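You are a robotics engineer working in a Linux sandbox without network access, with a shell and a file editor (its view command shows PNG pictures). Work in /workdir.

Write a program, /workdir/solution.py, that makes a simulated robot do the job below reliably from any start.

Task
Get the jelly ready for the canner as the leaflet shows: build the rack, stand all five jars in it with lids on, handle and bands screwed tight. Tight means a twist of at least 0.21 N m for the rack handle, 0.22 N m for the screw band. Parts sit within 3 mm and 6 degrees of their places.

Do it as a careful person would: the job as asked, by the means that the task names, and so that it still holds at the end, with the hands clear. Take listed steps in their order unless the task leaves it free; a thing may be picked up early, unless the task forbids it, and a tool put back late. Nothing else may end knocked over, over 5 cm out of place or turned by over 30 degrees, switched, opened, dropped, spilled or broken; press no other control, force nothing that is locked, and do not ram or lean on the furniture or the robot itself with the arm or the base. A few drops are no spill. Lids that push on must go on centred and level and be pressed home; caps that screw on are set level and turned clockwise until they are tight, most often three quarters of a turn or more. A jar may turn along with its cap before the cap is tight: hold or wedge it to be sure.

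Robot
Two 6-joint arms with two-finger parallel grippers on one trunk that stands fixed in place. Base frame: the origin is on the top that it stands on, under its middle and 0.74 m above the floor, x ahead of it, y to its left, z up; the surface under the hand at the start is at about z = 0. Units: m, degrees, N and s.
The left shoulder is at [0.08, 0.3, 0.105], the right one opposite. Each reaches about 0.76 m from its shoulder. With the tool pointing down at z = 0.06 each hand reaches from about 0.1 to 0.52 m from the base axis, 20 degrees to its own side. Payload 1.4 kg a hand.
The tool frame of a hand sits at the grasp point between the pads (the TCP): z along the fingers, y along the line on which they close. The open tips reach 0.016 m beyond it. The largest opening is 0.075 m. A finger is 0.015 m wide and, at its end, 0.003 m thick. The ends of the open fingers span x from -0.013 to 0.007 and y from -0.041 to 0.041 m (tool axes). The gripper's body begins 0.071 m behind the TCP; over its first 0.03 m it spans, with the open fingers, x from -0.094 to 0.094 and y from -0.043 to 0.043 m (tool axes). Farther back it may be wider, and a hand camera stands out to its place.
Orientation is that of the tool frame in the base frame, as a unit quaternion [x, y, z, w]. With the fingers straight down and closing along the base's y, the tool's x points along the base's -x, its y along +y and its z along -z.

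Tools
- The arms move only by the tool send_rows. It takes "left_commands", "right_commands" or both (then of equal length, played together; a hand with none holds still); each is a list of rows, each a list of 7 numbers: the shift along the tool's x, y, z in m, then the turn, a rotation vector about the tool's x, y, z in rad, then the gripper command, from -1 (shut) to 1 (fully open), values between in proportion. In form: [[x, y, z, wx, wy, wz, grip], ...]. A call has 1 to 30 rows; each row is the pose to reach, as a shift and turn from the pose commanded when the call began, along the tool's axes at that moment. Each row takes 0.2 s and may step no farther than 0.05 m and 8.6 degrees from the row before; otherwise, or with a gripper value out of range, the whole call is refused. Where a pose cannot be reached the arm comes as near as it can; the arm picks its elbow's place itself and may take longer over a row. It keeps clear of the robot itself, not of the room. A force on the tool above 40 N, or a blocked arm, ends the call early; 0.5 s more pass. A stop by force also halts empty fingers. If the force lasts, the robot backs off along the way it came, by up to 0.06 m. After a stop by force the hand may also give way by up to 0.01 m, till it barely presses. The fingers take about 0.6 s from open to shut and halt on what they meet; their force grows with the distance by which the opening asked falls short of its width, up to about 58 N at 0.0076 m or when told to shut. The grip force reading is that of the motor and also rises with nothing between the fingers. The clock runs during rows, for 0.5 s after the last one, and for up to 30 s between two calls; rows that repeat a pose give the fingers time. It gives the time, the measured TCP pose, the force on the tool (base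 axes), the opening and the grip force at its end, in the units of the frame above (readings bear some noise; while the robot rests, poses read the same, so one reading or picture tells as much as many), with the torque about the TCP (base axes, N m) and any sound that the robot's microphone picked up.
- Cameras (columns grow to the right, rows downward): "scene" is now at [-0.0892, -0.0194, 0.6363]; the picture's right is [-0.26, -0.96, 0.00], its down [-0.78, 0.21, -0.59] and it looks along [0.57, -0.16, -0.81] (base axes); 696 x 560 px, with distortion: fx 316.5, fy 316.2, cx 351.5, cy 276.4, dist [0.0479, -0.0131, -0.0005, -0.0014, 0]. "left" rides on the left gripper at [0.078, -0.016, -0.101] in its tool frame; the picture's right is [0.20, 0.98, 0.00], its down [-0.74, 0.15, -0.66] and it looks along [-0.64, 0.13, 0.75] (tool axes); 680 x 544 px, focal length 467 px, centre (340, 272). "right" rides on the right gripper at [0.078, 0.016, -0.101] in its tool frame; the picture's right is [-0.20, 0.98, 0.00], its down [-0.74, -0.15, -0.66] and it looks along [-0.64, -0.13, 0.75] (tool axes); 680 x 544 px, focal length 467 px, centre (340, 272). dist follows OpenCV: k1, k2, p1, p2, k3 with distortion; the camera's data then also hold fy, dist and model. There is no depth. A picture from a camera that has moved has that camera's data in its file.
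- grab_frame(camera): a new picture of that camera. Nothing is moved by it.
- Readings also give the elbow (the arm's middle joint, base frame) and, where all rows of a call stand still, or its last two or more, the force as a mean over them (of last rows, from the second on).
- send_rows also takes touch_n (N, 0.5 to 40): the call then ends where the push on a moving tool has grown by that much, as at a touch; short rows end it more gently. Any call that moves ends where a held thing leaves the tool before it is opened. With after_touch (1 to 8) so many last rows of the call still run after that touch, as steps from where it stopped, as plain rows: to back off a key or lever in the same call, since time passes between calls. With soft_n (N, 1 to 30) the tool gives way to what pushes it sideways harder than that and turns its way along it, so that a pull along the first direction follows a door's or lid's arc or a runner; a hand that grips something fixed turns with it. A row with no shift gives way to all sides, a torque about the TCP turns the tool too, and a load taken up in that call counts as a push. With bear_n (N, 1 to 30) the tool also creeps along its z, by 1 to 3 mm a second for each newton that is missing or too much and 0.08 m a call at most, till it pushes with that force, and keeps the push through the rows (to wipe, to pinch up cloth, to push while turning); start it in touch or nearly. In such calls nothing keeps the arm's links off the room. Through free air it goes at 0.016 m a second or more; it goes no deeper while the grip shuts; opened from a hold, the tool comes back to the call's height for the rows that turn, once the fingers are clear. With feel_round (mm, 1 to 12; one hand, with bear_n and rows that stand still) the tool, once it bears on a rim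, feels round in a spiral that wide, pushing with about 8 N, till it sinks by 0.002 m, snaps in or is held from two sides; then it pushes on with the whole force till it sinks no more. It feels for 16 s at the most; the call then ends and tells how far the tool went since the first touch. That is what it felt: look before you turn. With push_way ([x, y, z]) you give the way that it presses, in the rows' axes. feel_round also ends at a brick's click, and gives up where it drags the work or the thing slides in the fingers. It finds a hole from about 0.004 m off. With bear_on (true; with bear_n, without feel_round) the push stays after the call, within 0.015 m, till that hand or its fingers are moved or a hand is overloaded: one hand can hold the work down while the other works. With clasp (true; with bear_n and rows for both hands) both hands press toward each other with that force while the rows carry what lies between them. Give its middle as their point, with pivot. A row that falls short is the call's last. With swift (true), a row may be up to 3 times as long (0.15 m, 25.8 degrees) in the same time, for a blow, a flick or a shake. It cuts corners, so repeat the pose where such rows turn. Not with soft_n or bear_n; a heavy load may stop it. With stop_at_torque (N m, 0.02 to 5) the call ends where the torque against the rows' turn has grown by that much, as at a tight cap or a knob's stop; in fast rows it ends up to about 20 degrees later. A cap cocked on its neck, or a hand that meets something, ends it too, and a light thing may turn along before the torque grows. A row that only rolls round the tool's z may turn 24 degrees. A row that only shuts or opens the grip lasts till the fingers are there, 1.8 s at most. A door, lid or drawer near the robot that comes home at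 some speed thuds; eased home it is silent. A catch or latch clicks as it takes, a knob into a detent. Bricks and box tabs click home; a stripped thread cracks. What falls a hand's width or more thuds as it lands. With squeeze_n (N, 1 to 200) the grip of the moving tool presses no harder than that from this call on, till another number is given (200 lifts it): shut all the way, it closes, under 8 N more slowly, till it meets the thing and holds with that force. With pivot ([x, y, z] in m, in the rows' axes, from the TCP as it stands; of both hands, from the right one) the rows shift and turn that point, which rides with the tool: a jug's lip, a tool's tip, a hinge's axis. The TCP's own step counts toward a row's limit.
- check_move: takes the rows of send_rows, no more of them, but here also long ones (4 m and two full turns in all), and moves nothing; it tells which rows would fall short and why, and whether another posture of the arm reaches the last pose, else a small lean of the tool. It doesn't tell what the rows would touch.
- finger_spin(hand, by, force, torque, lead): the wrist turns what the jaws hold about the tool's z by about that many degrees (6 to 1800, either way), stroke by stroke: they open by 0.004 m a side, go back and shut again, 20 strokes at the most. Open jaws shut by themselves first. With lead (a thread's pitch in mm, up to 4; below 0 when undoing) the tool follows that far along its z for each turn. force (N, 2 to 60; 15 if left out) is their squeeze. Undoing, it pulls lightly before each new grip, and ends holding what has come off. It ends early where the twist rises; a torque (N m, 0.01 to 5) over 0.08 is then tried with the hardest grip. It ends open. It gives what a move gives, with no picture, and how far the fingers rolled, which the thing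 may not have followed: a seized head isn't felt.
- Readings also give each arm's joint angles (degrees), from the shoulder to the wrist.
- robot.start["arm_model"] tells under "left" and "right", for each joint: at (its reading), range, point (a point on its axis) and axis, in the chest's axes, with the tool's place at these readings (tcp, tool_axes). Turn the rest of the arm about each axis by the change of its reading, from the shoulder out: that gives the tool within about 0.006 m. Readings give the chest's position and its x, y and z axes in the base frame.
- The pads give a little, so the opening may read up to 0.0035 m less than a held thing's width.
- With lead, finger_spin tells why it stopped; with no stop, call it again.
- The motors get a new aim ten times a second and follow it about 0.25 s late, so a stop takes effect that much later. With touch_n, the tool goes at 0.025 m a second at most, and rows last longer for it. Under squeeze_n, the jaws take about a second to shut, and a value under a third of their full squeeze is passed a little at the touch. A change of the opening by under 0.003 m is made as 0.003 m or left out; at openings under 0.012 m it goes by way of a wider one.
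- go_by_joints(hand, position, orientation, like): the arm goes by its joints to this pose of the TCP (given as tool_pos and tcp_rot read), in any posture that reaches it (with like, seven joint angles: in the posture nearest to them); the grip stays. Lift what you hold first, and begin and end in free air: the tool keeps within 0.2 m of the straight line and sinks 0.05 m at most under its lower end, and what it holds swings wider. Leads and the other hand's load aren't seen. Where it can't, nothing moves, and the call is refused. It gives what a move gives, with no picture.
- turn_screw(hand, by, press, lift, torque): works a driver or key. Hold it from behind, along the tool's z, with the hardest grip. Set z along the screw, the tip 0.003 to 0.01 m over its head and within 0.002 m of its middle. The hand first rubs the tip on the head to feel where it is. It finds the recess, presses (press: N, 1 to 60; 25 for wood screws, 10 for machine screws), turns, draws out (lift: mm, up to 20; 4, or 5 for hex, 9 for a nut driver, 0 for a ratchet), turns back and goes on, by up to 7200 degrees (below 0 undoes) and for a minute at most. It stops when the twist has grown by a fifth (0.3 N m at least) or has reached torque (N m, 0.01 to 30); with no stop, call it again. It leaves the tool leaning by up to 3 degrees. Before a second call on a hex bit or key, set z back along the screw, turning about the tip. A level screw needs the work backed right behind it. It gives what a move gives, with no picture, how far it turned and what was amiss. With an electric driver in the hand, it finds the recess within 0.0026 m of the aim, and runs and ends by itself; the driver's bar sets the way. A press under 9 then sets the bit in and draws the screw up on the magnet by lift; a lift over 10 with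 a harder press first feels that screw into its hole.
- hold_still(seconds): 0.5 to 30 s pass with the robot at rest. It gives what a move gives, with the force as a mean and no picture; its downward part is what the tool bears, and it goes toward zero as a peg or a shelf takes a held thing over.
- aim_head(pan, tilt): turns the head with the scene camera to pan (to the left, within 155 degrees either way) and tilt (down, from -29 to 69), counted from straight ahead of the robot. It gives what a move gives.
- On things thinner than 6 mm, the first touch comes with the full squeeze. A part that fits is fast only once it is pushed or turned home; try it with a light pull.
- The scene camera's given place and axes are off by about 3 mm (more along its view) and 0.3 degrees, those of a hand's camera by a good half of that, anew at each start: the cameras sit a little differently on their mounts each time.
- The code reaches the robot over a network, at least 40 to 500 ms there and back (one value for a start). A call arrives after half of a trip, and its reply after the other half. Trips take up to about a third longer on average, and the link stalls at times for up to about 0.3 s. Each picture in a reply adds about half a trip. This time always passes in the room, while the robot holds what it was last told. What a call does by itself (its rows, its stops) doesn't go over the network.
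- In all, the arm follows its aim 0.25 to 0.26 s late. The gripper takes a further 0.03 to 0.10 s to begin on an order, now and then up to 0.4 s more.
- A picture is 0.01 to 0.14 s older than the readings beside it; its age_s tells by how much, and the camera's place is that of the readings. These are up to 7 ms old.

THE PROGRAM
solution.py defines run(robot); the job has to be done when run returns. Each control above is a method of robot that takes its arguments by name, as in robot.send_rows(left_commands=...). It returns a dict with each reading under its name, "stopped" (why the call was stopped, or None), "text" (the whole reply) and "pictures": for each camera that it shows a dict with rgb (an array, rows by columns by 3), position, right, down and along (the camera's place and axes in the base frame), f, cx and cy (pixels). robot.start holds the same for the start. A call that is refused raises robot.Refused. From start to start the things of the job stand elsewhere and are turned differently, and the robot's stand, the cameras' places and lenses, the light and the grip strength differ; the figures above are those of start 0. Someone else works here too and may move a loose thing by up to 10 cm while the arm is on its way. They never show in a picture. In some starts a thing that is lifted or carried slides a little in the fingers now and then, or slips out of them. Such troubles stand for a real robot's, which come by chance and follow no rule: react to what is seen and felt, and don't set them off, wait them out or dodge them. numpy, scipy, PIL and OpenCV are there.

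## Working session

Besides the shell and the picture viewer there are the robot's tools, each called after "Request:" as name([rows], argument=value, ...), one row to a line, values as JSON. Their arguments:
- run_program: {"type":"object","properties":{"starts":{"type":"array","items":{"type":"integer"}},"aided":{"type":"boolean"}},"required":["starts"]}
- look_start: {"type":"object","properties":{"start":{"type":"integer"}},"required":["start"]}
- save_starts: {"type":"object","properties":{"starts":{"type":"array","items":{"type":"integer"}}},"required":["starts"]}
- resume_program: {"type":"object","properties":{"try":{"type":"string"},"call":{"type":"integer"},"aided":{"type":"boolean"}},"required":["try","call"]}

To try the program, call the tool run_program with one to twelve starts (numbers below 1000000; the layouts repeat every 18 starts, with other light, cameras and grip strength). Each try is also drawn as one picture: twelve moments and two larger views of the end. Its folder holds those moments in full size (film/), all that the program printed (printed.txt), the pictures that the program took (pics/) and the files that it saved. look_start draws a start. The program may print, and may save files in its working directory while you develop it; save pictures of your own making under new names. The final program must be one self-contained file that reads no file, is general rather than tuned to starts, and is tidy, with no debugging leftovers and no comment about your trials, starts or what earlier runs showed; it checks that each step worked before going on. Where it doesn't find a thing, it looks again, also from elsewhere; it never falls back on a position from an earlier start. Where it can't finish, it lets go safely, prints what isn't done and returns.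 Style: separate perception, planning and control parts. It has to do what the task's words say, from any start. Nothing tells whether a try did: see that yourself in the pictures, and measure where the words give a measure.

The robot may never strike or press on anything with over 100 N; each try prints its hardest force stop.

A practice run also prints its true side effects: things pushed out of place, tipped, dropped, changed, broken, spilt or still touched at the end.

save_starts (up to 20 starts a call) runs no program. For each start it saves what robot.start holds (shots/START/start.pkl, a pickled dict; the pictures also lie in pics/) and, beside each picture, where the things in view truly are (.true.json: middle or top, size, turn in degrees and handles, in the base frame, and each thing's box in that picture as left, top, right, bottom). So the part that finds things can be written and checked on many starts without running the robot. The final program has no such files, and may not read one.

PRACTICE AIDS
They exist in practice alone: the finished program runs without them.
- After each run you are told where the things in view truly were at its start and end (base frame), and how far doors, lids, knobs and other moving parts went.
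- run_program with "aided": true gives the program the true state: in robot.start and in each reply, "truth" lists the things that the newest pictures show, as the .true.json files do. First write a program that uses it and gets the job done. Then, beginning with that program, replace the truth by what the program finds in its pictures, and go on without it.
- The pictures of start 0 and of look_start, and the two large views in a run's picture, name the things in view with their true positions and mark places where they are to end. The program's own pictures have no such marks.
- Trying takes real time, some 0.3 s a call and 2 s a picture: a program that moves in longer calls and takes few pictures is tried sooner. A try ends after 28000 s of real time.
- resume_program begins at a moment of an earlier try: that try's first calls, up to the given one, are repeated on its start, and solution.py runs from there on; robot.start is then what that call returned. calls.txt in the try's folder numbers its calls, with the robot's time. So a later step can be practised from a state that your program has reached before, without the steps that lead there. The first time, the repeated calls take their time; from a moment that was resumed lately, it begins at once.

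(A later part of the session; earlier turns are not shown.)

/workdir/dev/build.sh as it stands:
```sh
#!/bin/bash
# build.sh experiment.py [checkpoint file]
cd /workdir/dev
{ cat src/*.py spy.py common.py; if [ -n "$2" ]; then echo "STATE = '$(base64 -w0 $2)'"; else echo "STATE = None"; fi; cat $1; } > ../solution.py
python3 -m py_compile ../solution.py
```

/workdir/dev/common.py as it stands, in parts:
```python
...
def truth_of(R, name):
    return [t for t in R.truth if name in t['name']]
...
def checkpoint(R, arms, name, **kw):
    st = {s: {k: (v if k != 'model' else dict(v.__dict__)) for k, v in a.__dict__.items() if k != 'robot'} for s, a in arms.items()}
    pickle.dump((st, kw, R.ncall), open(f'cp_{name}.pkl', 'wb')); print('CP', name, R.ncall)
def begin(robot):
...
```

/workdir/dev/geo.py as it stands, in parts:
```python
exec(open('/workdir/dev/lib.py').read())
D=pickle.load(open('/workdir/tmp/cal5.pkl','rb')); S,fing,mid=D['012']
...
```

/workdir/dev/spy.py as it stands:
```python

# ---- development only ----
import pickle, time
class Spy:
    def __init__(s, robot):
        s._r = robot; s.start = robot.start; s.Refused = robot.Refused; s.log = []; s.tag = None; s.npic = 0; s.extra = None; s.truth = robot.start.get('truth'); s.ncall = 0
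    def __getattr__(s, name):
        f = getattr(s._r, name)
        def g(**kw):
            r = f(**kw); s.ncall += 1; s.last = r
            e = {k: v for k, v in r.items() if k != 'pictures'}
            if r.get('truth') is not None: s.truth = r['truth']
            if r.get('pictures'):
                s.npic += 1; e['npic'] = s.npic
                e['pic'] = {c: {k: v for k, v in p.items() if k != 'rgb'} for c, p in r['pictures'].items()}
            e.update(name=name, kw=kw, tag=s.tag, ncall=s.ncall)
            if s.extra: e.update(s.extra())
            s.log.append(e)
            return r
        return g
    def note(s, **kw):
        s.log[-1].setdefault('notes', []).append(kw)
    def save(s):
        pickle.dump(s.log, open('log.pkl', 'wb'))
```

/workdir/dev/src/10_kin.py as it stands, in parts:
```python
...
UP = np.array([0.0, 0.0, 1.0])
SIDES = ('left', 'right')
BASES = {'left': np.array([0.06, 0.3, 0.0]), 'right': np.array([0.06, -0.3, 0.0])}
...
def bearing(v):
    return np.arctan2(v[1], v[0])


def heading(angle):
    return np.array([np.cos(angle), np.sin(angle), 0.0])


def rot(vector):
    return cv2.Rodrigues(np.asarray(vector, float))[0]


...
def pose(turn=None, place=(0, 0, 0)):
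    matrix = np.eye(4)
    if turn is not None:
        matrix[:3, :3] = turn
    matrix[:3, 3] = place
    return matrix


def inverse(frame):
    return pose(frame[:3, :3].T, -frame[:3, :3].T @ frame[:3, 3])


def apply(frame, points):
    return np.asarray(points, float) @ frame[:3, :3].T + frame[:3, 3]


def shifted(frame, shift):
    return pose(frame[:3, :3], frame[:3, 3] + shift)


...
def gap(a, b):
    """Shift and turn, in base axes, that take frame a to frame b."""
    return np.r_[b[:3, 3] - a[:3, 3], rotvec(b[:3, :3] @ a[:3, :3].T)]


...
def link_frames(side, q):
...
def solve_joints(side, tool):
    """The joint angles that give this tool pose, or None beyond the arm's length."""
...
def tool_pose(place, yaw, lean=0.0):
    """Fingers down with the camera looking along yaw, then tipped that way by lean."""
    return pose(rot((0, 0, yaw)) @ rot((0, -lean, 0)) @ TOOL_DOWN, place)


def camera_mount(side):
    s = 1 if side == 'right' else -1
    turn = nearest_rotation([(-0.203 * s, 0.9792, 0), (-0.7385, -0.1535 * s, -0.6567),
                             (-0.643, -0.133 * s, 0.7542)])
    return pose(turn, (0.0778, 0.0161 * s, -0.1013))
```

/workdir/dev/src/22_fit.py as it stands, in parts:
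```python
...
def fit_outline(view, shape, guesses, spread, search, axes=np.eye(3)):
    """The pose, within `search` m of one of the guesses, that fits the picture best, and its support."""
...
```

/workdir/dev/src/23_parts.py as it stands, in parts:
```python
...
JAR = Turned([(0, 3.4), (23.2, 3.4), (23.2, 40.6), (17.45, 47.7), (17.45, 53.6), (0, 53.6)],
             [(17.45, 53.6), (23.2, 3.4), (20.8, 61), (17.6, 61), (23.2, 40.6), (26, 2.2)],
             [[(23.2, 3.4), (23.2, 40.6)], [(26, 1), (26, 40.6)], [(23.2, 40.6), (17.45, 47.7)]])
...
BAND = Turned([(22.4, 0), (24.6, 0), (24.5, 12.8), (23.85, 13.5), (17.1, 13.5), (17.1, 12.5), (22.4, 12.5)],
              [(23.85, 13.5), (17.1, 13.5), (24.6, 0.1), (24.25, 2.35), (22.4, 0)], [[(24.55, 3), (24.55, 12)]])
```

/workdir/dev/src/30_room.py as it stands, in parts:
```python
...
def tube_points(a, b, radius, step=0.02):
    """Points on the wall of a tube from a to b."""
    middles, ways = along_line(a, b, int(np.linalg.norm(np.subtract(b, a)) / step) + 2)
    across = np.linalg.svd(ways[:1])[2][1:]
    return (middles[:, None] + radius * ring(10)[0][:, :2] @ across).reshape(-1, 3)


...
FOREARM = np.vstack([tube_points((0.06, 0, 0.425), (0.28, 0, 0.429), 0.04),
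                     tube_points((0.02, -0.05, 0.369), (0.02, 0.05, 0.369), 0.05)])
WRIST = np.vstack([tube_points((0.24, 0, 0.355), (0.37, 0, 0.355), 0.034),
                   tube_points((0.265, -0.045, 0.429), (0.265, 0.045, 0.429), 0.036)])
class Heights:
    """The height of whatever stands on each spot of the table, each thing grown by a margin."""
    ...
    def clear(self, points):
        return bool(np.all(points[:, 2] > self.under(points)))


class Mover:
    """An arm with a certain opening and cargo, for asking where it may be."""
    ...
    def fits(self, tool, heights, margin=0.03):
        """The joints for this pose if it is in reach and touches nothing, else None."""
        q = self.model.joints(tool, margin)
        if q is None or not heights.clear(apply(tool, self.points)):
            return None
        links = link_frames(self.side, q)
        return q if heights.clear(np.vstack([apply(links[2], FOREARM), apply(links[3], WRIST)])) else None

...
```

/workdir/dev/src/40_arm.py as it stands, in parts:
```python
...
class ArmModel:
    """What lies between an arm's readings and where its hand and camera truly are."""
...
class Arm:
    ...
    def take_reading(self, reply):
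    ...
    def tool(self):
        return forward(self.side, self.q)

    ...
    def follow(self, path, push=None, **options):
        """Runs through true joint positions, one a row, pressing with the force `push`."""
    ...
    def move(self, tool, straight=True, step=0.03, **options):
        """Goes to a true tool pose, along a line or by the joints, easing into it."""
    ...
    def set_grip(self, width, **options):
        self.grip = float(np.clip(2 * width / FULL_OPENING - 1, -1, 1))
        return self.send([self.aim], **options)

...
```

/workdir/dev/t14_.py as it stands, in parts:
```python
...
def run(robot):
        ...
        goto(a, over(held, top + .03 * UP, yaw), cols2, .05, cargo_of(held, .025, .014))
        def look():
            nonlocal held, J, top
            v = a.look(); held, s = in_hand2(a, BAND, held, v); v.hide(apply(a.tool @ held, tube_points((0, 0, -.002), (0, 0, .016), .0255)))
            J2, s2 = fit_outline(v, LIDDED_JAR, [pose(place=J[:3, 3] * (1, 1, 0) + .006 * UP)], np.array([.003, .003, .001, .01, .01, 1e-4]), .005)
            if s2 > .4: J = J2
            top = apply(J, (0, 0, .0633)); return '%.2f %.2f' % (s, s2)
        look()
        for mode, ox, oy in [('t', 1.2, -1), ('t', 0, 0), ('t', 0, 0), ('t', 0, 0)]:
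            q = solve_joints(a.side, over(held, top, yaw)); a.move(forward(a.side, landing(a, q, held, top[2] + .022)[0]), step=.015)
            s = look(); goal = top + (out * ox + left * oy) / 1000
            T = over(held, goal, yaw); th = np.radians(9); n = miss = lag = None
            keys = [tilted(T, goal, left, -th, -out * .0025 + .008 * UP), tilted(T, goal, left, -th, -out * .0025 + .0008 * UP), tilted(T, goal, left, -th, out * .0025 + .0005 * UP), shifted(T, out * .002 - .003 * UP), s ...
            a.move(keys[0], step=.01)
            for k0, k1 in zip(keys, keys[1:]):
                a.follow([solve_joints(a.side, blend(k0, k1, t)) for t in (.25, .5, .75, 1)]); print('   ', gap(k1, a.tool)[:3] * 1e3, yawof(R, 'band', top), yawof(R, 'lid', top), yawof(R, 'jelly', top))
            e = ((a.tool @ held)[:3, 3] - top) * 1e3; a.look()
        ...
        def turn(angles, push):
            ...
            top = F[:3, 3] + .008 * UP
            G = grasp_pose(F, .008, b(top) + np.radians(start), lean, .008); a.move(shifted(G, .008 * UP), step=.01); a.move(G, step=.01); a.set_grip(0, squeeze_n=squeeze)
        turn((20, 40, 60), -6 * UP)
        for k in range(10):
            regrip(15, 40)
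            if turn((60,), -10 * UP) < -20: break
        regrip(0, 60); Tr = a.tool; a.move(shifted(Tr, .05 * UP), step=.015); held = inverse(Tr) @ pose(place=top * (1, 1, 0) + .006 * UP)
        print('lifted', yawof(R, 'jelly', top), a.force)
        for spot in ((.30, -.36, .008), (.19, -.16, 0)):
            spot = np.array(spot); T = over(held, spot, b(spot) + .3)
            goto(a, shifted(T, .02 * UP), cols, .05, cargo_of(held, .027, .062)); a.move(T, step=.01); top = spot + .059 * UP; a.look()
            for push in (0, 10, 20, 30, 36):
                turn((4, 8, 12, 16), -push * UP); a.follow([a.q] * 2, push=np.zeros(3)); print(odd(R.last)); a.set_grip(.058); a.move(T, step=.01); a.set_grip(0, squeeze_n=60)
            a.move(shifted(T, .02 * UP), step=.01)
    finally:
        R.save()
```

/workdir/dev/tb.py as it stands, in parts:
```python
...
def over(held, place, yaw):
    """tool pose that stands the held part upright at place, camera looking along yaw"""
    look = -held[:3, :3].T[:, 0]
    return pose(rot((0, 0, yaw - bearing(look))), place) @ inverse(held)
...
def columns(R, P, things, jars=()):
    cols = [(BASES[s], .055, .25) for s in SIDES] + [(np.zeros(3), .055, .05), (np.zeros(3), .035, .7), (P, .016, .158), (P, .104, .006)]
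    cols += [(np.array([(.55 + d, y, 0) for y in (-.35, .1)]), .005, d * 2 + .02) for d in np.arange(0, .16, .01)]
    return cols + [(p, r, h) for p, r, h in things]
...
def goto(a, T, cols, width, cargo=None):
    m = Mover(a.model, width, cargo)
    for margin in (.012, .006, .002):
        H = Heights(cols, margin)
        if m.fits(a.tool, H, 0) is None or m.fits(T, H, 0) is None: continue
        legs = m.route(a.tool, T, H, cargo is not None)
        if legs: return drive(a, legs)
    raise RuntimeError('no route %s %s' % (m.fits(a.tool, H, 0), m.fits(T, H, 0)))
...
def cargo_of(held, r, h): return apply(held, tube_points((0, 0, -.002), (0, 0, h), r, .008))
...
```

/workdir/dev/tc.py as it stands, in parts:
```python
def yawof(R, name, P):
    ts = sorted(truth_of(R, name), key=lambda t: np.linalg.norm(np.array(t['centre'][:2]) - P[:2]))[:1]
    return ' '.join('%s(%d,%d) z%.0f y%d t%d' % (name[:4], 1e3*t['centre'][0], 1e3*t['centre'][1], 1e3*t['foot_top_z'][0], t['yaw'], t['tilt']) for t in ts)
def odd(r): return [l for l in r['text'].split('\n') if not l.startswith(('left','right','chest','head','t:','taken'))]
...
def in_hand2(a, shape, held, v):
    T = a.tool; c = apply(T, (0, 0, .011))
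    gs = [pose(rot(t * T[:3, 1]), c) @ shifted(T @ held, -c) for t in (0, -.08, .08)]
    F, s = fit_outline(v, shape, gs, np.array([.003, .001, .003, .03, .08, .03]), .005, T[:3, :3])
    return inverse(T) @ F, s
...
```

```bash
cd /workdir; cat > /tmp/v.py <<'EOF'
exec(open('/workdir/dev/lib.py').read())
import time
M={s:ArmModel(s,camera_mount(s)) for s in SIDES}
P=np.array([.345,-.128,0])
cols=[(BASES[s], .055, .25) for s in SIDES] + [(np.zeros(3), .055, .05), (np.zeros(3), .035, .7), (P, .016, .158), (P, .097, .072)]
H=Heights(cols,.008)
def body(m,T,q):
    L=link_frames(m.side,q); return np.vstack([apply(T,m.points),apply(L[2],FOREARM),apply(L[3],WRIST)])
def gp(p,yaw,lean,depth):
    T=tool_pose(p,yaw,lean); return shifted(T,-depth*T[:3,2])
tw=Mover(M['right'],.05); ho=Mover(M['left'],.075)
for lam in (-15,0,15,30,40):
    res=[]
    for x in np.arange(.12,.34,.04):
      for y in np.arange(-.2,.1,.04):
        for z in (.03,.06,.09,.12):
            p=np.array([x,y,z])
            if not H.clear(p+tube_points((0,0,0),(0,0,.06),.026)): continue
            b=bearing(p-BASES['right']); b2=bearing(p-BASES['left'])
            hs=[]
            for l2 in (45,55,65,75,85):
              for d2 in (-30,0,30):
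                T=gp(p+.016*UP,b2+np.radians(d2),np.radians(l2),.006); B=shifted(T,-.05*T[:3,2]); q=ho.fits(T,H,.1)
                if q is not None and ho.fits(B,H,.1) is not None: hs.append((l2,d2,cKDTree(body(ho,T,q))))
            for d in (-60,-30,0,30,60):
                Ts=[gp(p+.059*UP,b+np.radians(d+k),np.radians(lam),.008) for k in (15,-15)]; qs=[tw.fits(T,H,.1) for T in Ts]
                if any(q is None for q in qs): continue
                pts=np.vstack([body(tw,T,q) for T,q in zip(Ts,qs)])
                for l2,d2,tree in hs:
                    res.append((tree.query(pts,distance_upper_bound=.05)[0].min(),x,y,z,d,l2,d2))
    res=np.array(res); print(lam,len(res),(res[:,0]>.012).sum(),(res[:,0]>.02).sum())
    for z in (.03,.06,.09,.12):
        r=res[res[:,3]==z]; r=r[np.argsort(-r[:,0])[:3]]; print('  ',z,(res[res[:,3]==z][:,0]>.015).sum(),r.tolist() and [list(np.round(k,3)) for k in r.tolist()].__repr__().replace('np.float64',''))
EOF
time python3 /tmp/v.py
```

```text
-15 149 0 0
   0.03 0 [[(0.002), (0.16), (-0.16), (0.03), (-60.0), (55.0), (-30.0)], [(0.002), (0.16), (-0.16), (0.03), (-30.0), (55.0), (0.0)], [(0.001), (0.2), (-0.16), (0.03), (30.0), (45.0), (30.0)]]
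   0.06 0 []
   0.09 0 []
   0.12 0 []
0 827 0 0
   0.03 0 [[(0.002), (0.2), (0.04), (0.03), (-60.0), (45.0), (-30.0)], [(0.002), (0.2), (-0.04), (0.03), (-60.0), (45.0), (-30.0)], [(0.002), (0.2), (-0.04), (0.03), (0.0), (45.0), (30.0)]]
   0.06 0 [[(0.003), (0.16), (-0.12), (0.06), (-60.0), (75.0), (0.0)], [(0.002), (0.16), (-0.2), (0.06), (-60.0), (75.0), (-30.0)], [(0.002), (0.16), (-0.12), (0.06), (60.0), (75.0), (0.0)]]
   0.09 0 []
   0.12 0 []
15 3096 0 0
   0.03 0 [[(0.002), (0.32), (0.04), (0.03), (-60.0), (55.0), (-30.0)], [(0.002), (0.32), (0.04), (0.03), (-30.0), (55.0), (0.0)], [(0.002), (0.32), (0.04), (0.03), (0.0), (55.0), (30.0)]]
   0.06 0 [[(0.002), (0.16), (-0.08), (0.06), (-30.0), (75.0), (-30.0)], [(0.002), (0.16), (-0.08), (0.06), (-60.0), (75.0), (-30.0)], [(0.002), (0.2), (0.0), (0.06), (60.0), (65.0), (-30.0)]]
   0.09 0 [[(0.008), (0.28), (-0.12), (0.09), (-60.0), (85.0), (30.0)], [(0.008), (0.28), (-0.12), (0.09), (-60.0), (85.0), (0.0)], [(0.008), (0.28), (-0.12), (0.09), (-30.0), (85.0), (0.0)]]
   0.12 0 [[(0.008), (0.32), (-0.08), (0.12), (0.0), (85.0), (30.0)], [(0.008), (0.32), (-0.08), (0.12), (-30.0), (85.0), (0.0)], [(0.008), (0.28), (-0.12), (0.12), (-30.0), (85.0), (0.0)]]
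30 3393 75 0
   0.03 0 [[(0.001), (0.16), (0.0), (0.03), (60.0), (55.0), (-30.0)], [(0.001), (0.2), (-0.04), (0.03), (60.0), (55.0), (30.0)], [(0.001), (0.2), (0.04), (0.03), (0.0), (55.0), (-30.0)]]
   0.06 0 [[(0.004), (0.16), (-0.12), (0.06), (60.0), (75.0), (0.0)], [(0.004), (0.16), (-0.08), (0.06), (0.0), (75.0), (-30.0)], [(0.004), (0.2), (-0.08), (0.06), (30.0), (75.0), (-30.0)]]
   0.09 0 [[(0.013), (0.2), (-0.12), (0.09), (30.0), (85.0), (-30.0)], [(0.013), (0.24), (-0.08), (0.09), (30.0), (85.0), (-30.0)], [(0.013), (0.28), (-0.12), (0.09), (60.0), (85.0), (0.0)]]
   0.12 0 [[(0.013), (0.2), (-0.12), (0.12), (30.0), (85.0), (-30.0)], [(0.013), (0.24), (-0.08), (0.12), (30.0), (85.0), (-30.0)], [(0.013), (0.28), (-0.04), (0.12), (30.0), (85.0), (-30.0)]]
40 3120 32 0
   0.03 0 [[(0.002), (0.16), (0.0), (0.03), (30.0), (55.0), (-30.0)], [(0.001), (0.2), (-0.08), (0.03), (30.0), (55.0), (0.0)], [(0.001), (0.16), (0.0), (0.03), (0.0), (55.0), (-30.0)]]
   0.06 0 [[(0.007), (0.12), (-0.08), (0.06), (0.0), (75.0), (-30.0)], [(0.007), (0.16), (-0.08), (0.06), (30.0), (75.0), (-30.0)], [(0.007), (0.2), (-0.08), (0.06), (30.0), (75.0), (-30.0)]]
   0.09 0 [[(0.013), (0.28), (-0.04), (0.09), (60.0), (85.0), (-30.0)], [(0.013), (0.24), (-0.12), (0.09), (30.0), (85.0), (-30.0)], [(0.013), (0.16), (-0.08), (0.09), (0.0), (85.0), (-30.0)]]
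   0.12 0 [[(0.013), (0.24), (-0.12), (0.12), (30.0), (85.0), (-30.0)], [(0.013), (0.16), (-0.08), (0.12), (0.0), (85.0), (-30.0)], [(0.013), (0.2), (-0.12), (0.12), (30.0), (85.0), (-30.0)]]
real	0m24.859s
user	0m24.300s
sys	0m0.173s
```

```bash
cd /workdir/dev; python3 - <<'EOF'
s=open('t14_.py').read()
s=s.replace("('t', 1.2, -1)","('t', -1.2, 1)")
i=s.index("        for spot in")
s=s[:i]+'''        checkpoint(R, arms, 'lifted', P=P, ringp=ringp, J=J, things=things, held=held)
        for spot in ((.33, -.38, .008), (.22, -.03, 0), (.40, -.135 + .06, .006))[:2]:
            spot = np.array(spot); top = spot + .059 * UP
            for push in (0, 10, 20, 30, 36):
                T = over(held, spot, b(spot) + .3)
                if push == 0: goto(a, shifted(T, .02 * UP), cols, .05, cargo_of(held, .027, .062))
                else: a.move(shifted(T, .006 * UP), step=.01)
                a.move(T, step=.01); a.look()
                turn((4, 8, 12, 16, 20, 24), -push * UP); a.follow([a.q] * 2, push=np.zeros(3))
            a.move(shifted(T, .02 * UP), step=.01)
    finally:
        R.save()
'''
open('t15_.py','w').write(s)
EOF
cat tb.py tc.py t15_.py > t15.py; ./build.sh t15.py ../runs/023_start2/cp_lid.pkl
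```

```text
(no output)
```

Request:
resume_program(try="023_start2", call=199, aided=true)

```text
start 2: the program ran to its end; ended at 651 s after 218 calls; force stops 0; side effects: jr band1 is still touched; jr glass2 is still touched; picture: runs/033_start2/film.png
truly, at the start (base frame, m): canning rack plate middle [0.345, -0.128, 0.026], turned -2.0 degrees; rack spacer middle [0.394, -0.289, 0.021], turned 89.0 degrees; jar divider middle [0.396, -0.416, 0.015], turned -90.0 degrees; small jelly jar middle [0.472, 0.253, 0.039], turned -90.0 degrees; flat jar lid middle [0.397, 0.077, 0.019], turned -90.0 degrees; small jelly jar middle [0.472, 0.165, 0.039], turned -90.0 degrees; flat jar lid middle [0.322, 0.253, 0.019], turned -90.0 degrees; small jelly jar middle [0.472, 0.077, 0.039], turned -90.0 degrees; flat jar lid middle [0.322, 0.165, 0.019], turned -90.0 degrees; small jelly jar middle [0.397, 0.253, 0.039], turned -90.0 degrees; flat jar lid middle [0.322, 0.077, 0.019], turned -90.0 degrees; small jelly jar middle [0.397, 0.165, 0.039], turned -90.0 degrees; flat jar lid middle [0.247, 0.253, 0.019], turned -90.0 degrees; rack handle middle [0.476, -0.528, 0.064], turned -90.0 degrees; screw band middle [0.199, 0.17, 0.012], turned 175.0 degrees; screw band middle [0.15, 0.085, 0.007], turned -103.0 degrees
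truly, at the end (base frame, m): canning rack plate middle [0.344, -0.129, 0.026], turned -1.0 degrees; rack spacer middle [0.344, -0.129, 0.019], turned 120.0 degrees; jar divider middle [0.347, -0.124, 0.039], turned -36.0 degrees; small jelly jar middle [0.472, 0.253, 0.039], turned -90.0 degrees; flat jar lid middle [0.396, 0.076, 0.019], turned -90.0 degrees; small jelly jar middle [0.472, 0.165, 0.039], turned -90.0 degrees; flat jar lid middle [0.322, 0.253, 0.019], turned -90.0 degrees; small jelly jar middle [0.224, -0.032, 0.05], turned -144.0 degrees; flat jar lid middle [0.322, 0.165, 0.019], turned -90.0 degrees; small jelly jar middle [0.397, 0.253, 0.039], turned -90.0 degrees; flat jar lid middle [0.224, -0.031, 0.081], turned -167.0 degrees; small jelly jar middle [0.397, 0.165, 0.039], turned -90.0 degrees; flat jar lid middle [0.247, 0.253, 0.019], turned -90.0 degrees; screw band middle [0.199, 0.17, 0.012], turned 175.0 degrees; screw band middle [0.224, -0.031, 0.078], turned 92.0 degrees; screw band middle [0.201, -0.343, 0.015], turned -7.0 degrees
 jar -2 [-2.4  5.4 -1.7] band(283,-149) z59 y-126 t0 jell(283,-149) z6 y-118 t0 plat(344,-129) z0 y-1 t0
 push [ -0.  -0. -10.] F [-1.6 -5.1  7.7] Tz 0.08 band -59 jar 0 [-1.7  4.1 -1.8] band(282,-148) z58 y175 t0 jell(282,-148) z6 y-118 t0 plat(344,-129) z0 y-1 t0
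 push [ -0.  -0. -10.] F [-1.3 -1.4  7.8] Tz 0.14 band -60 jar -6 [-1.8  4.7 -1.6] band(282,-148) z57 y114 t0 jell(282,-148) z6 y-125 t0 plat(344,-129) z0 y-1 t0
 push [ -0.  -0. -10.] F [-3.  -5.5  9.1] Tz 0.19 band -58 jar -58 [-1.6  4.5 -1.2] band(283,-148) z57 y55 t0 jell(283,-148) z6 y176 t0 plat(344,-129) z0 y-1 t0
lifted jell(277,-153) z49 y175 t1 [-0.2  1.  -3.3]
CP lifted 303
 push [0. 0. 0.] F [-1.9 -0.8 -3.4] Tz 0.06 0.07 0.12 0.06 0.10 0.08 band -23 jar -24 [ 0.9  2.  -0.4] band(332,-379) z59 y-4 t1 jell(332,-378) z8 y116 t1 plat(344,-129) z0 y-1 t0
 push [ -0.  -0. -10.] F [-0.7 -1.4  2.6] Tz 0.04 0.10 0.11 0.15 0.07 0.11 band -23 jar -23 [ 4.5 -1.1 -1.3] band(336,-384) z59 y-4 t1 jell(336,-384) z8 y117 t1 plat(344,-129) z0 y-1 t0
 push [ -0.  -0. -20.] F [-0.5 -0.3 12.7] Tz 0.11 0.16 0.27 0.12 0.27 0.16 band -23 jar -22 [ 5.   1.4 -3.2] band(337,-381) z59 y-4 t0 jell(337,-381) z8 y118 t0 plat(344,-129) z0 y-1 t0
 push [ -0.  -0. -30.] F [-3.4 -0.1 22.4] Tz 0.33 0.25 0.19 0.13 0.39 0.19 band -23 jar -21 [ 1.8  2.3 -8.1] band(336,-380) z59 y-5 t0 jell(336,-380) z8 y119 t0 plat(344,-129) z0 y-1 t0
 push [ -0.  -0. -36.] F [-6.6  1.3 26.4] Tz 0.18 0.28 0.20 0.16 0.16 0.27 band -21 jar -21 [ 0.7  5.4 -9.9] band(339,-378) z59 y-4 t0 jell(339,-378) z8 y119 t0 plat(344,-129) z0 y-1 t0
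 push [0. 0. 0.] F [ 0.1 -2.4 -1.6] Tz 0.16 0.09 0.05 0.05 0.05 0.03 band -23 jar -23 [-2.7  1.7 -0.2] band(222,-30) z51 y69 t2 jell(221,-31) z0 y-168 t2 plat(344,-129) z0 y-1 t0
 push [ -0.  -0. -10.] F [-0.7 -1.9  4.1] Tz 0.12 0.12 0.09 0.09 0.12 0.16 band -22 jar -22 [-4.8  3.7 -1.7] band(220,-28) z51 y70 t2 jell(219,-29) z0 y-167 t2 plat(344,-129) z0 y-1 t0
 push [ -0.  -0. -20.] F [-3.  -4.5 16.1] Tz 0.08 0.11 0.09 0.14 0.12 0.18 band -22 jar -22 [-5.7  4.9 -3.4] band(221,-25) z51 y70 t1 jell(221,-25) z0 y-167 t1 plat(344,-129) z0 y-1 t0
 push [ -0.  -0. -30.] F [-2.6 -3.2 22.7] Tz 0.13 0.17 0.13 0.10 0.02 0.09 band -22 jar -22 [-6.   3.3 -7.5] band(220,-24) z51 y71 t1 jell(220,-25) z0 y-166 t1 plat(344,-129) z0 y-1 t0
 push [ -0.  -0. -36.] F [-5.6 -5.9 28.7] Tz 0.23 0.11 0.04 0.14 0.14 0.11 band -21 jar -22 [ -5.9   1.9 -10.1] band(221,-25) z51 y71 t1 jell(221,-25) z0 y-166 t0 plat(344,-129) z0 y-1 t0
```

```bash
cd /workdir; head -12 runs/033_start2/printed.txt | cut -c1-160
```

```text
 seen [145.5  85.2   2.9] tilt [ 0.  -0.5] 0.7
 seen [144.9  84.3   3.3] tilt [ 0.3 -0.5] 0.7
 at [0.  0.2 2. ]
 grip 0.0493 25.3 None [0.3 3.  3. ]
 held [2.2 0.1 0.7] [-0.3  0.1  0. ] 0.74 None
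    [ 0.4  0.4 -1.5] band(278,-153) z65 y-130 t8 lid(280,-150) z66 y-121 t0 jell(280,-150) z6 y-101 t0
    [-0.9 -0.5 -3.4] band(280,-150) z63 y-130 t8 lid(280,-150) z66 y-121 t0 jell(280,-150) z6 y-101 t0
    [-0.7 -1.  -2.6] band(281,-150) z63 y-130 t1 lid(281,-150) z66 y-121 t0 jell(281,-150) z6 y-101 t0
    [ 0.2 -0.1  0.5] band(280,-151) z62 y-130 t0 lid(280,-150) z66 y-121 t0 jell(280,-151) z6 y-101 t0
t -1.2 1 0.80 0.61 end [-1.3 -0.3 -6.5]
 push [-0. -0. -6.] F [-0.4 -4.5  3. ] Tz -0.02 0.10 0.13 band -60 jar -13 [-0.1  4.8 -0.9] band(281,-148) z62 y170 t0 jell(281,-148) z6 y-114 t0 plat(344,-129)
 push [ -0.  -0. -10.] F [-1.4 -2.7  7.9] Tz 0.08 band -59 jar 0 [-2.2  4.8 -1.7] band(281,-148) z61 y111 t0 jell(281,-148) z6 y-114 t0 plat(344,-129) z0 y-1 t0
```

```bash
cd /workdir; cat > /tmp/v.py <<'EOF'
exec(open('/workdir/dev/lib.py').read())
import time
M={s:ArmModel(s,camera_mount(s)) for s in SIDES}
P=np.array([.345,-.128,0])
cols=[(BASES[s], .055, .25) for s in SIDES] + [(np.zeros(3), .055, .05), (np.zeros(3), .035, .7), (P, .016, .158), (P, .097, .072)]
H=Heights(cols,.008)
def body(m,T,q):
    L=link_frames(m.side,q); return np.vstack([apply(T,m.points),apply(L[2],FOREARM),apply(L[3],WRIST)])
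def gp(h,yaw,lean,depth):
    T=tool_pose(h*UP,yaw,lean); return shifted(T,-depth*T[:3,2])
tw=Mover(M['right'],.05); ho=Mover(M['left'],.075)
for tilt in (15,30,45):
  for lam in (-15,0,15,35):
    res=[]
    for x in (.16,.22,.28):
      for y in (-.12,-.06,0,.06):
        for z in (.04,.07,.10):
            p=np.array([x,y,z]); b=bearing(p-BASES['right']); b2=bearing(p-BASES['left'])
            F=pose(rot(np.radians(tilt)*heading(b2+np.pi/2)),p)
            if not H.clear(apply(F,tube_points((0,0,0),(0,0,.06),.026))): continue
            hs=[]
            for l2 in (45,55,65,75,85):
                T=F@gp(.016,b2,np.radians(l2+tilt),.006); B=shifted(T,-.05*T[:3,2]); q=ho.fits(T,H,.1)
                if q is not None and ho.fits(B,H,.1) is not None: hs.append((l2,cKDTree(body(ho,T,q))))
            for d in (-60,-30,0,30,60,90) if hs else ():
                Ts=[F@gp(.059,b+np.radians(d+k),np.radians(lam),.008) for k in (15,-15)]; qs=[tw.fits(T,H,.1) for T in Ts]
                if any(q is None for q in qs): continue
                pts=np.vstack([body(tw,T,q) for T,q in zip(Ts,qs)])
                for l2,tree in hs:
                    res.append((tree.query(pts,distance_upper_bound=.05)[0].min(),x,y,z,d,l2))
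    res=np.array(res); print('tilt',tilt,'lam',lam,len(res),(res[:,0]>.012).sum(),(res[:,0]>.02).sum())
    for z in (.04,.07,.10):
        r=res[res[:,3]==z]; r=r[np.argsort(-r[:,0])[:3]]; print('    ',z,(res[res[:,3]==z][:,0]>.015).sum(),np.round(r[:,[0,1,2,4,5]],3).tolist())
EOF
time python3 /tmp/v.py
```

```text
tilt 15 lam -15 125 0 0
     0.04 0 [[0.002, 0.16, -0.12, 0.0, 65.0], [0.001, 0.16, -0.06, -30.0, 55.0], [0.001, 0.22, -0.06, 30.0, 55.0]]
     0.07 0 [[0.006, 0.16, -0.12, -60.0, 75.0], [0.002, 0.16, -0.12, -30.0, 75.0], [0.002, 0.16, -0.12, 0.0, 75.0]]
     0.1 0 [[0.002, 0.22, -0.12, 90.0, 85.0], [0.001, 0.16, -0.12, 90.0, 75.0], [0.001, 0.22, -0.12, 90.0, 55.0]]
tilt 15 lam 0 295 7 0
     0.04 0 [[0.002, 0.16, -0.12, -60.0, 65.0], [0.002, 0.16, -0.12, -30.0, 65.0], [0.002, 0.16, -0.06, -30.0, 55.0]]
     0.07 0 [[0.01, 0.16, -0.12, -60.0, 75.0], [0.003, 0.16, -0.12, -30.0, 75.0], [0.002, 0.16, -0.12, -30.0, 65.0]]
     0.1 2 [[0.019, 0.22, -0.12, -30.0, 85.0], [0.018, 0.22, -0.12, -60.0, 85.0], [0.015, 0.22, -0.12, 0.0, 85.0]]
tilt 15 lam 15 279 18 1
     0.04 0 [[0.003, 0.16, -0.12, -60.0, 65.0], [0.002, 0.16, -0.06, -30.0, 55.0], [0.002, 0.16, -0.12, 60.0, 65.0]]
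     0.07 0 [[0.014, 0.16, -0.12, -60.0, 75.0], [0.012, 0.16, -0.12, 60.0, 75.0], [0.003, 0.22, -0.06, -60.0, 65.0]]
     0.1 11 [[0.023, 0.22, -0.12, -30.0, 85.0], [0.02, 0.28, -0.12, -30.0, 85.0], [0.019, 0.22, -0.12, -60.0, 85.0]]
tilt 15 lam 35 244 12 3
     0.04 0 [[0.002, 0.16, -0.12, -60.0, 65.0], [0.001, 0.22, 0.0, 0.0, 45.0], [0.001, 0.28, 0.06, -30.0, 45.0]]
     0.07 0 [[0.012, 0.22, -0.06, 60.0, 65.0], [0.01, 0.22, -0.06, 30.0, 65.0], [0.006, 0.16, -0.12, -60.0, 75.0]]
     0.1 8 [[0.022, 0.28, -0.12, 0.0, 85.0], [0.021, 0.22, -0.12, -30.0, 85.0], [0.021, 0.28, -0.12, -30.0, 85.0]]
tilt 30 lam -15 183 2 1
     0.04 0 [[0.011, 0.16, -0.12, -60.0, 65.0], [0.002, 0.16, -0.06, -30.0, 55.0], [0.002, 0.16, -0.12, -30.0, 65.0]]
     0.07 1 [[0.021, 0.16, -0.12, -60.0, 75.0], [0.011, 0.16, -0.12, -60.0, 65.0], [0.005, 0.16, -0.12, 30.0, 75.0]]
     0.1 1 [[0.019, 0.22, -0.12, 90.0, 85.0], [0.008, 0.16, -0.06, -60.0, 65.0], [0.005, 0.16, -0.12, 30.0, 75.0]]
tilt 30 lam 0 225 22 16
     0.04 1 [[0.018, 0.16, -0.12, -60.0, 65.0], [0.006, 0.16, -0.12, 60.0, 65.0], [0.004, 0.16, -0.12, 30.0, 65.0]]
     0.07 4 [[0.022, 0.16, -0.12, -60.0, 75.0], [0.02, 0.16, -0.12, 30.0, 75.0], [0.02, 0.16, -0.12, 60.0, 75.0]]
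     0.1 16 [[0.029, 0.22, -0.12, -30.0, 85.0], [0.024, 0.22, -0.12, -30.0, 75.0], [0.024, 0.22, -0.12, 0.0, 85.0]]
tilt 30 lam 15 216 39 13
     0.04 2 [[0.019, 0.16, -0.12, -60.0, 65.0], [0.016, 0.16, -0.12, 60.0, 65.0], [0.005, 0.16, -0.06, -60.0, 55.0]]
     0.07 9 [[0.023, 0.16, -0.12, -60.0, 75.0], [0.021, 0.22, -0.06, -30.0, 65.0], [0.019, 0.16, -0.12, 60.0, 75.0]]
     0.1 28 [[0.029, 0.22, -0.12, -30.0, 85.0], [0.025, 0.22, -0.12, -30.0, 75.0], [0.025, 0.22, -0.12, -60.0, 85.0]]
tilt 30 lam 35 154 43 8
     0.04 0 [[0.002, 0.28, 0.06, 0.0, 45.0], [0.002, 0.28, 0.06, -30.0, 45.0], [0.002, 0.22, 0.06, 0.0, 45.0]]
     0.07 2 [[0.017, 0.22, -0.06, 0.0, 65.0], [0.017, 0.22, -0.06, 30.0, 65.0], [0.013, 0.16, 0.0, 30.0, 55.0]]
     0.1 18 [[0.03, 0.22, -0.12, -30.0, 85.0], [0.025, 0.22, -0.12, -30.0, 75.0], [0.025, 0.22, -0.12, 0.0, 85.0]]
tilt 45 lam -15 137 12 9
     0.04 0 [[0.012, 0.16, -0.12, 0.0, 65.0], [0.012, 0.16, -0.12, 30.0, 65.0], [0.011, 0.16, -0.12, 60.0, 65.0]]
     0.07 7 [[0.028, 0.16, -0.12, -60.0, 75.0], [0.026, 0.16, -0.12, -30.0, 75.0], [0.025, 0.16, -0.12, 0.0, 75.0]]
     0.1 4 [[0.024, 0.16, -0.12, 30.0, 75.0], [0.024, 0.16, -0.12, 60.0, 75.0], [0.024, 0.16, -0.06, -60.0, 65.0]]
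tilt 45 lam 0 135 68 25
     0.04 3 [[0.022, 0.16, -0.12, 30.0, 65.0], [0.016, 0.16, -0.06, -30.0, 55.0], [0.016, 0.16, -0.06, 0.0, 55.0]]
     0.07 9 [[0.025, 0.16, -0.12, 30.0, 75.0], [0.022, 0.16, -0.12, 30.0, 65.0], [0.021, 0.16, 0.0, -60.0, 55.0]]
     0.1 29 [[0.034, 0.22, -0.12, -30.0, 85.0], [0.031, 0.22, -0.12, -30.0, 75.0], [0.029, 0.22, -0.12, 0.0, 85.0]]
tilt 45 lam 15 126 94 29
     0.04 5 [[0.022, 0.16, -0.06, -60.0, 55.0], [0.02, 0.16, -0.06, -30.0, 55.0], [0.018, 0.16, -0.06, 30.0, 55.0]]
     0.07 17 [[0.022, 0.16, 0.0, -60.0, 55.0], [0.022, 0.16, -0.06, -60.0, 55.0], [0.021, 0.28, 0.06, 0.0, 55.0]]
     0.1 49 [[0.034, 0.22, -0.12, -30.0, 85.0], [0.031, 0.22, -0.12, -30.0, 75.0], [0.029, 0.22, -0.12, -60.0, 85.0]]
tilt 45 lam 35 68 46 19
     0.04 0 [[0.007, 0.22, 0.06, -30.0, 45.0], [0.006, 0.28, 0.06, -60.0, 45.0], [0.003, 0.22, 0.06, -60.0, 45.0]]
     0.07 6 [[0.021, 0.28, 0.06, -30.0, 55.0], [0.021, 0.28, 0.06, 0.0, 55.0], [0.02, 0.22, 0.0, -60.0, 55.0]]
     0.1 30 [[0.036, 0.22, -0.12, -30.0, 85.0], [0.032, 0.22, -0.12, -30.0, 75.0], [0.029, 0.22, -0.12, 0.0, 85.0]]
real	0m5.875s
user	0m5.582s
sys	0m0.165s
```

```bash
cd /workdir/dev; cat > t16_.py <<'EOF'
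def near(R, name, P): return sorted(truth_of(R, name), key=lambda t: np.linalg.norm(np.array(t['centre'][:2]) - P[:2]))[0]
def body(m, T, q):
    L = link_frames(m.side, q); return np.vstack([apply(T, m.points), apply(L[2], FOREARM), apply(L[3], WRIST)])
def gp(h, yaw, lean, depth):
    T = tool_pose(h * UP, yaw, lean); return shifted(T, -depth * T[:3, 2])
def run(robot):
    R, arms, kw = begin(robot); P, ringp, J, things, held = (kw[k] for k in ('P', 'ringp', 'J', 'things', 'held')); a = arms['right']; o = arms['left']
    try:
        cols = columns(R, P, things + [(P, .097, .036)]); H = Heights(cols, .008); start = a.tool
        v = a.look(); print(yawof(R, 'band', J[:3, 3]), yawof(R, 'jelly', J[:3, 3]))
        hb, s = in_hand2(a, BAND, held @ pose(place=.0513 * UP), v); held = hb @ pose(place=-.0513 * UP); print('held', s)
        if s < .5 or near(R, 'jelly', J[:3, 3])['foot_top_z'][0] < .03: return
        tw = Mover(a.model, .05); ho = Mover(o.model, .075); best = (0,)
        for x, y, z, tilt in itertools.product((.18, .22, .26), (-.12, -.06, 0), (.07, .1), (30, 45)):
            p = np.array([x, y, z]); b, b2 = (bearing(p - BASES[s]) for s in ('right', 'left'))
            F = pose(rot(np.radians(tilt) * heading(b2 + np.pi / 2)), p)
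            for l2 in (65, 75, 85):
                T = F @ gp(.016, b2, np.radians(l2 + tilt), .004); q = ho.fits(T, H, .15)
                if q is None or ho.fits(shifted(T, -.05 * T[:3, 2]), H, .1) is None: continue
                tree = cKDTree(body(ho, T, q))
                for d in (-60, -30, 0, 30, 60):
                    Ts = [F @ over(held, np.zeros(3), b + np.radians(d + k)) for k in (15, -15)]; qs = [tw.fits(t, H, .15) for t in Ts]
                    if any(q is None for q in qs): continue
                    c = tree.query(np.vstack([body(tw, t, q) for t, q in zip(Ts, qs)]), distance_upper_bound=.05)[0].min()
                    if c > best[0]: best = (c, Ts[0], T, (x, y, z, tilt, l2, d))
        print(best[0], best[3]); _, A, B, _ = best
        a.load = 1.4; goto(a, A, cols, .05, cargo_of(held, .027, .062))
        v = a.look(); hb2, s = in_hand2(a, BAND, hb, v); print('in hand', s, gap(hb, hb2)[:3] * 1e3, np.degrees(gap(hb, hb2)[3:]), gap(A, a.tool)[:3] * 1e3)
        F = a.tool @ hb2 @ pose(place=-.0513 * UP); B = F @ inverse(A @ held) @ B
        o.take_reading(R.last) if 'left_tool_pos' in R.last else None
        o.grip = 1.; goto(o, shifted(B, -.06 * B[:3, 2]), cols + [(F[:3, 3], .03, .01)], .075)
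        v = o.look(); F2, s = fit_outline(v, JAR, [F], np.array([.004, .004, .004, .02, .02, 1e-4]), .01); print('holder sees', s, gap(F, F2)[:3] * 1e3)
        R.grab_frame(camera='scene')
        o.move(B, step=.015); print('holder at', gap(B, o.tool)[:3] * 1e3, o.stopped, odd(R.last))
        o.set_grip(0, squeeze_n=60); a.take_reading(R.last); print('grip', o.width, gap(B, o.tool)[:3] * 1e3, gap(A, a.tool)[:3] * 1e3, o.force, a.force, odd(R.last))
        R.grab_frame(camera='scene'); o.look(); a.look()
        T = a.tool; F = T @ held; axis = F[:3, 2]; c = apply(F, (0, 0, .059)); O = o.tool
        def state(tag):
            o.take_reading(R.last)
            print(tag, 'twister %.1f holder %.1f' % (np.degrees(gap(T, a.tool)[3:] @ axis), np.degrees(gap(O, o.tool)[3:] @ axis)), 'Ta %.2f To %.2f' % ((a.torque + np.cross(a.tool[:3, 3] - c, a.force)) @ axis, (o.torque + np.cross(o.tool[:3, 3] - c, o.force)) @ axis), a.force, o.force, a.width, o.width, a.stopped, odd(R.last), yawof(R, 'band', c), yawof(R, 'jelly', c))
        state('0')
        for d in range(3, 34, 3):
            a.follow([solve_joints(a.side, pose(rot(-axis * np.radians(d)), c) @ shifted(T, -c))], push=np.zeros(3)); state(d)
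        R.grab_frame(camera='scene'); o.look(); a.look()
        a.follow([a.q] * 2, push=np.zeros(3)); o.take_reading(R.last); o.set_grip(.075); o.move(shifted(o.tool, -.06 * o.tool[:3, 2]))
        a.take_reading(R.last); v = a.look(); hb3, s = in_hand2(a, BAND, hb2, v); print('in hand', s, gap(hb2, hb3)[:3] * 1e3, np.degrees(gap(hb2, hb3)[3:]))
    finally:
        R.save()
EOF
cat tb.py tc.py t16_.py > t16.py; ./build.sh t16.py ../runs/033_start2/cp_lifted.pkl
```

```text
(no output)
```

Request:
resume_program(try="033_start2", call=303, aided=true)

```text
start 2: the program crashed; ended at 531 s after 11 calls; force stops 0; side effects: jr band1 is still touched; jr glass2 is still touched; picture: runs/034_start2/film.png
truly, at the start (base frame, m): canning rack plate middle [0.345, -0.128, 0.026], turned -2.0 degrees; rack spacer middle [0.394, -0.289, 0.021], turned 89.0 degrees; jar divider middle [0.396, -0.416, 0.015], turned -90.0 degrees; small jelly jar middle [0.472, 0.253, 0.039], turned -90.0 degrees; flat jar lid middle [0.397, 0.077, 0.019], turned -90.0 degrees; small jelly jar middle [0.472, 0.165, 0.039], turned -90.0 degrees; flat jar lid middle [0.322, 0.253, 0.019], turned -90.0 degrees; small jelly jar middle [0.472, 0.077, 0.039], turned -90.0 degrees; flat jar lid middle [0.322, 0.165, 0.019], turned -90.0 degrees; small jelly jar middle [0.397, 0.253, 0.039], turned -90.0 degrees; flat jar lid middle [0.322, 0.077, 0.019], turned -90.0 degrees; small jelly jar middle [0.397, 0.165, 0.039], turned -90.0 degrees; flat jar lid middle [0.247, 0.253, 0.019], turned -90.0 degrees; rack handle middle [0.476, -0.528, 0.064], turned -90.0 degrees; screw band middle [0.199, 0.17, 0.012], turned 175.0 degrees; screw band middle [0.15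, 0.085, 0.007], turned -103.0 degrees
truly, at the end (base frame, m): canning rack plate middle [0.344, -0.129, 0.026], turned -1.0 degrees; rack spacer middle [0.344, -0.129, 0.019], turned 120.0 degrees; jar divider middle [0.347, -0.124, 0.039], turned -36.0 degrees; small jelly jar middle [0.472, 0.253, 0.039], turned -90.0 degrees; flat jar lid middle [0.396, 0.076, 0.019], turned -90.0 degrees; small jelly jar middle [0.472, 0.165, 0.039], turned -90.0 degrees; flat jar lid middle [0.322, 0.253, 0.019], turned -90.0 degrees; small jelly jar middle [0.23, -0.141, 0.119], turned -179.0 degrees; flat jar lid middle [0.322, 0.165, 0.019], turned -90.0 degrees; small jelly jar middle [0.397, 0.253, 0.039], turned -90.0 degrees; flat jar lid middle [0.238, -0.161, 0.141], turned 161.0 degrees; small jelly jar middle [0.397, 0.165, 0.039], turned -90.0 degrees; rack handle middle [0.344, -0.129, 0.102], turned -42.0 degrees; screw band middle [0.237, -0.159, 0.138], turned 45.0 degrees; screw band middle [0.2, -0.343, 0.015], turned -7.0 degrees; screw band middle [0.264, -0.413, 0.015], turned 92.0 degrees
band(278,-153) z101 y54 t1 jell(277,-153) z49 y175 t1
held 0.6963544954368828
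0.03228080884372893 (0.22, -0.12, 0.1, 45, 85, -30)
in hand 0.7028686612148393 [ 0.1  0.2 -0.1] [-0.  -0.2  0. ] [-0.8  0.4 -2.1]
holder sees 0.7035565680912783 [ 1.1 -1.3  3.8]
holder at [-1.3  1.8 -0.1] None []
grip 0.0513 [ 0.3  1.9 -0.5] [-1.   0.1 -2.7] [-1.   2.1  1.1] [-0.6  0.8 -0.9] []
Traceback (most recent call last):
  File "solution.py", line 1135, in run
    state('0')
    ~~~~~^^^^^
  File "solution.py", line 1133, in state
    o.take_reading(R.last)
    ~~~~~~~~~~~~~~^^^^^^^^
  File "solution.py", line 776, in take_reading
    angles = np.array(reply[side + '_joint angles'], float)[[0, 1, 3, 4, 5, 6]] - (0, 0, 90, 90, 90, 0)
                      ~~~~~^^^^^^^^^^^^^^^^^^^^^^^^
KeyError: 'left_joint angles'
```

```bash
cd /workdir/dev; sed -i 's/^            o.take_reading(R.last)$/            if "left_joint angles" in R.last: o.take_reading(R.last)/' t16_.py; cat tb.py tc.py t16_.py > t16.py; ./build.sh t16.py ../runs/033_start2/cp_lifted.pkl
```

```text
(no output)
```

Request:
resume_program(try="033_start2", call=303, aided=true)

```text
start 2: the program ran to its end; ended at 548 s after 29 calls; force stops 0; side effects: jr band1 is still touched; picture: runs/035_start2/film.png
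truly, at the start (base frame, m): canning rack plate middle [0.345, -0.128, 0.026], turned -2.0 degrees; rack spacer middle [0.394, -0.289, 0.021], turned 89.0 degrees; jar divider middle [0.396, -0.416, 0.015], turned -90.0 degrees; small jelly jar middle [0.472, 0.253, 0.039], turned -90.0 degrees; flat jar lid middle [0.397, 0.077, 0.019], turned -90.0 degrees; small jelly jar middle [0.472, 0.165, 0.039], turned -90.0 degrees; flat jar lid middle [0.322, 0.253, 0.019], turned -90.0 degrees; small jelly jar middle [0.472, 0.077, 0.039], turned -90.0 degrees; flat jar lid middle [0.322, 0.165, 0.019], turned -90.0 degrees; small jelly jar middle [0.397, 0.253, 0.039], turned -90.0 degrees; flat jar lid middle [0.322, 0.077, 0.019], turned -90.0 degrees; small jelly jar middle [0.397, 0.165, 0.039], turned -90.0 degrees; flat jar lid middle [0.247, 0.253, 0.019], turned -90.0 degrees; rack handle middle [0.476, -0.528, 0.064], turned -90.0 degrees; screw band middle [0.199, 0.17, 0.012], turned 175.0 degrees; screw band middle [0.15, 0.085, 0.007], turned -103.0 degrees
truly, at the end (base frame, m): canning rack plate middle [0.344, -0.129, 0.026], turned -1.0 degrees; rack spacer middle [0.344, -0.129, 0.019], turned 120.0 degrees; jar divider middle [0.347, -0.124, 0.039], turned -36.0 degrees; small jelly jar middle [0.472, 0.253, 0.039], turned -90.0 degrees; flat jar lid middle [0.396, 0.076, 0.019], turned -90.0 degrees; small jelly jar middle [0.472, 0.165, 0.039], turned -90.0 degrees; flat jar lid middle [0.322, 0.253, 0.019], turned -90.0 degrees; small jelly jar middle [0.226, -0.14, 0.12], turned 174.0 degrees; flat jar lid middle [0.322, 0.165, 0.019], turned -90.0 degrees; small jelly jar middle [0.397, 0.253, 0.039], turned -90.0 degrees; flat jar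 lid middle [0.235, -0.159, 0.143], turned 151.0 degrees; small jelly jar middle [0.397, 0.165, 0.039], turned -90.0 degrees; rack handle middle [0.344, -0.129, 0.102], turned -42.0 degrees; screw band middle [0.199, 0.17, 0.012], turned 175.0 degrees; screw band middle [0.234, -0.157, 0.14], turned 33.0 degrees; screw band middle [0.2, -0.343, 0.015], turned -7.0 degrees
band(278,-153) z101 y54 t1 jell(277,-153) z49 y175 t1
held 0.6784045825485049
0.03231999412622914 (0.22, -0.12, 0.1, 45, 85, -30)
in hand 0.7099970869052422 [ 0.2  0.2 -0.2] [-0.1 -0.1  0.1] [-0.3  0.4 -1.7]
holder sees 0.7075943151167705 [ 0.4 -0.6  3.8]
holder at [-2.7  0.8  2.1] None []
grip 0.0513 [-1.5  1.2 -0.5] [-1.1  0.1 -2.6] [-0.8  3.3  0.7] [-0.2  0.1 -0.4] []
0 twister 0.0 holder 0.0 Ta -0.05 To -0.07 [-0.2  0.1 -0.4] [-0.8  3.3  0.7] 0.0484 0.0513 None [] band(237,-159) z110 y45 t45 jell(229,-141) z72 y-179 t45
3 twister -1.4 holder -0.0 Ta 0.31 To -0.17 [ 2.  -4.7 -1.4] [0.  4.1 0.3] 0.0481 0.0513 None [] band(236,-159) z111 y44 t44 jell(229,-141) z72 y-180 t44
6 twister -3.4 holder -0.3 Ta 0.46 To -0.29 [-1.9 -2.2 -3.4] [0.4 3.  1.4] 0.0481 0.0513 None [] band(236,-158) z111 y43 t44 jell(228,-141) z72 y-180 t44
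9 twister -5.4 holder -0.5 Ta 0.49 To -0.32 [ 1.3 -2.1 -2.2] [-0.3  1.7  1.9] 0.0481 0.0513 None [] band(235,-158) z112 y42 t43 jell(228,-141) z72 y179 t43
12 twister -7.7 holder -1.0 Ta 0.78 To -0.55 [-4.2 -2.8 -3.6] [ 1.7  1.7 -0.1] 0.0481 0.0513 None [] band(235,-158) z111 y40 t43 jell(227,-141) z71 y179 t43
15 twister -9.7 holder -1.2 Ta 0.92 To -0.80 [-2.2 -1.8 -1.3] [2.  3.  0.3] 0.0481 0.051 None [] band(236,-157) z112 y39 t43 jell(228,-140) z71 y178 t43
18 twister -11.9 holder -1.6 Ta 0.91 To -0.73 [-1.7 -3.1 -4.9] [0.9 3.1 0.6] 0.0484 0.0508 None [] band(235,-157) z113 y37 t43 jell(227,-141) z72 y176 t43
21 twister -14.3 holder -1.7 Ta 1.04 To -0.83 [-4.6 -2.3 -3.6] [1.4 4.4 1.2] 0.0484 0.0508 None [] band(235,-157) z114 y35 t43 jell(227,-140) z72 y175 t43
24 twister -16.5 holder -1.9 Ta 1.16 To -0.85 [-4.6 -3.  -3.3] [1.2 2.4 1.2] 0.0484 0.0508 None [] band(235,-157) z114 y34 t43 jell(227,-140) z72 y175 t43
27 twister -18.9 holder -2.3 Ta 1.26 To -1.04 [-1.8 -4.4 -1.9] [ 0.8  4.6 -0.2] 0.0484 0.0508 None [] band(234,-157) z115 y33 t42 jell(226,-140) z72 y174 t42
30 twister -23.6 holder -2.4 Ta 1.01 To -0.86 [-4.1 -2.  -4.1] [1.7 4.2 0.8] 0.0487 0.0505 None [] band(233,-157) z115 y32 t42 jell(226,-140) z72 y173 t42
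33 twister -27.2 holder -2.5 Ta 0.95 To -0.79 [-2.7 -2.3 -4.8] [ 0.9  3.  -0.1] 0.049 0.0505 None [] band(233,-157) z115 y32 t42 jell(225,-140) z72 y173 t42
in hand 0.7201550449753921 [ 3.1 -0.2 -0.8] [ 0.9  0.8 -0.6]
```

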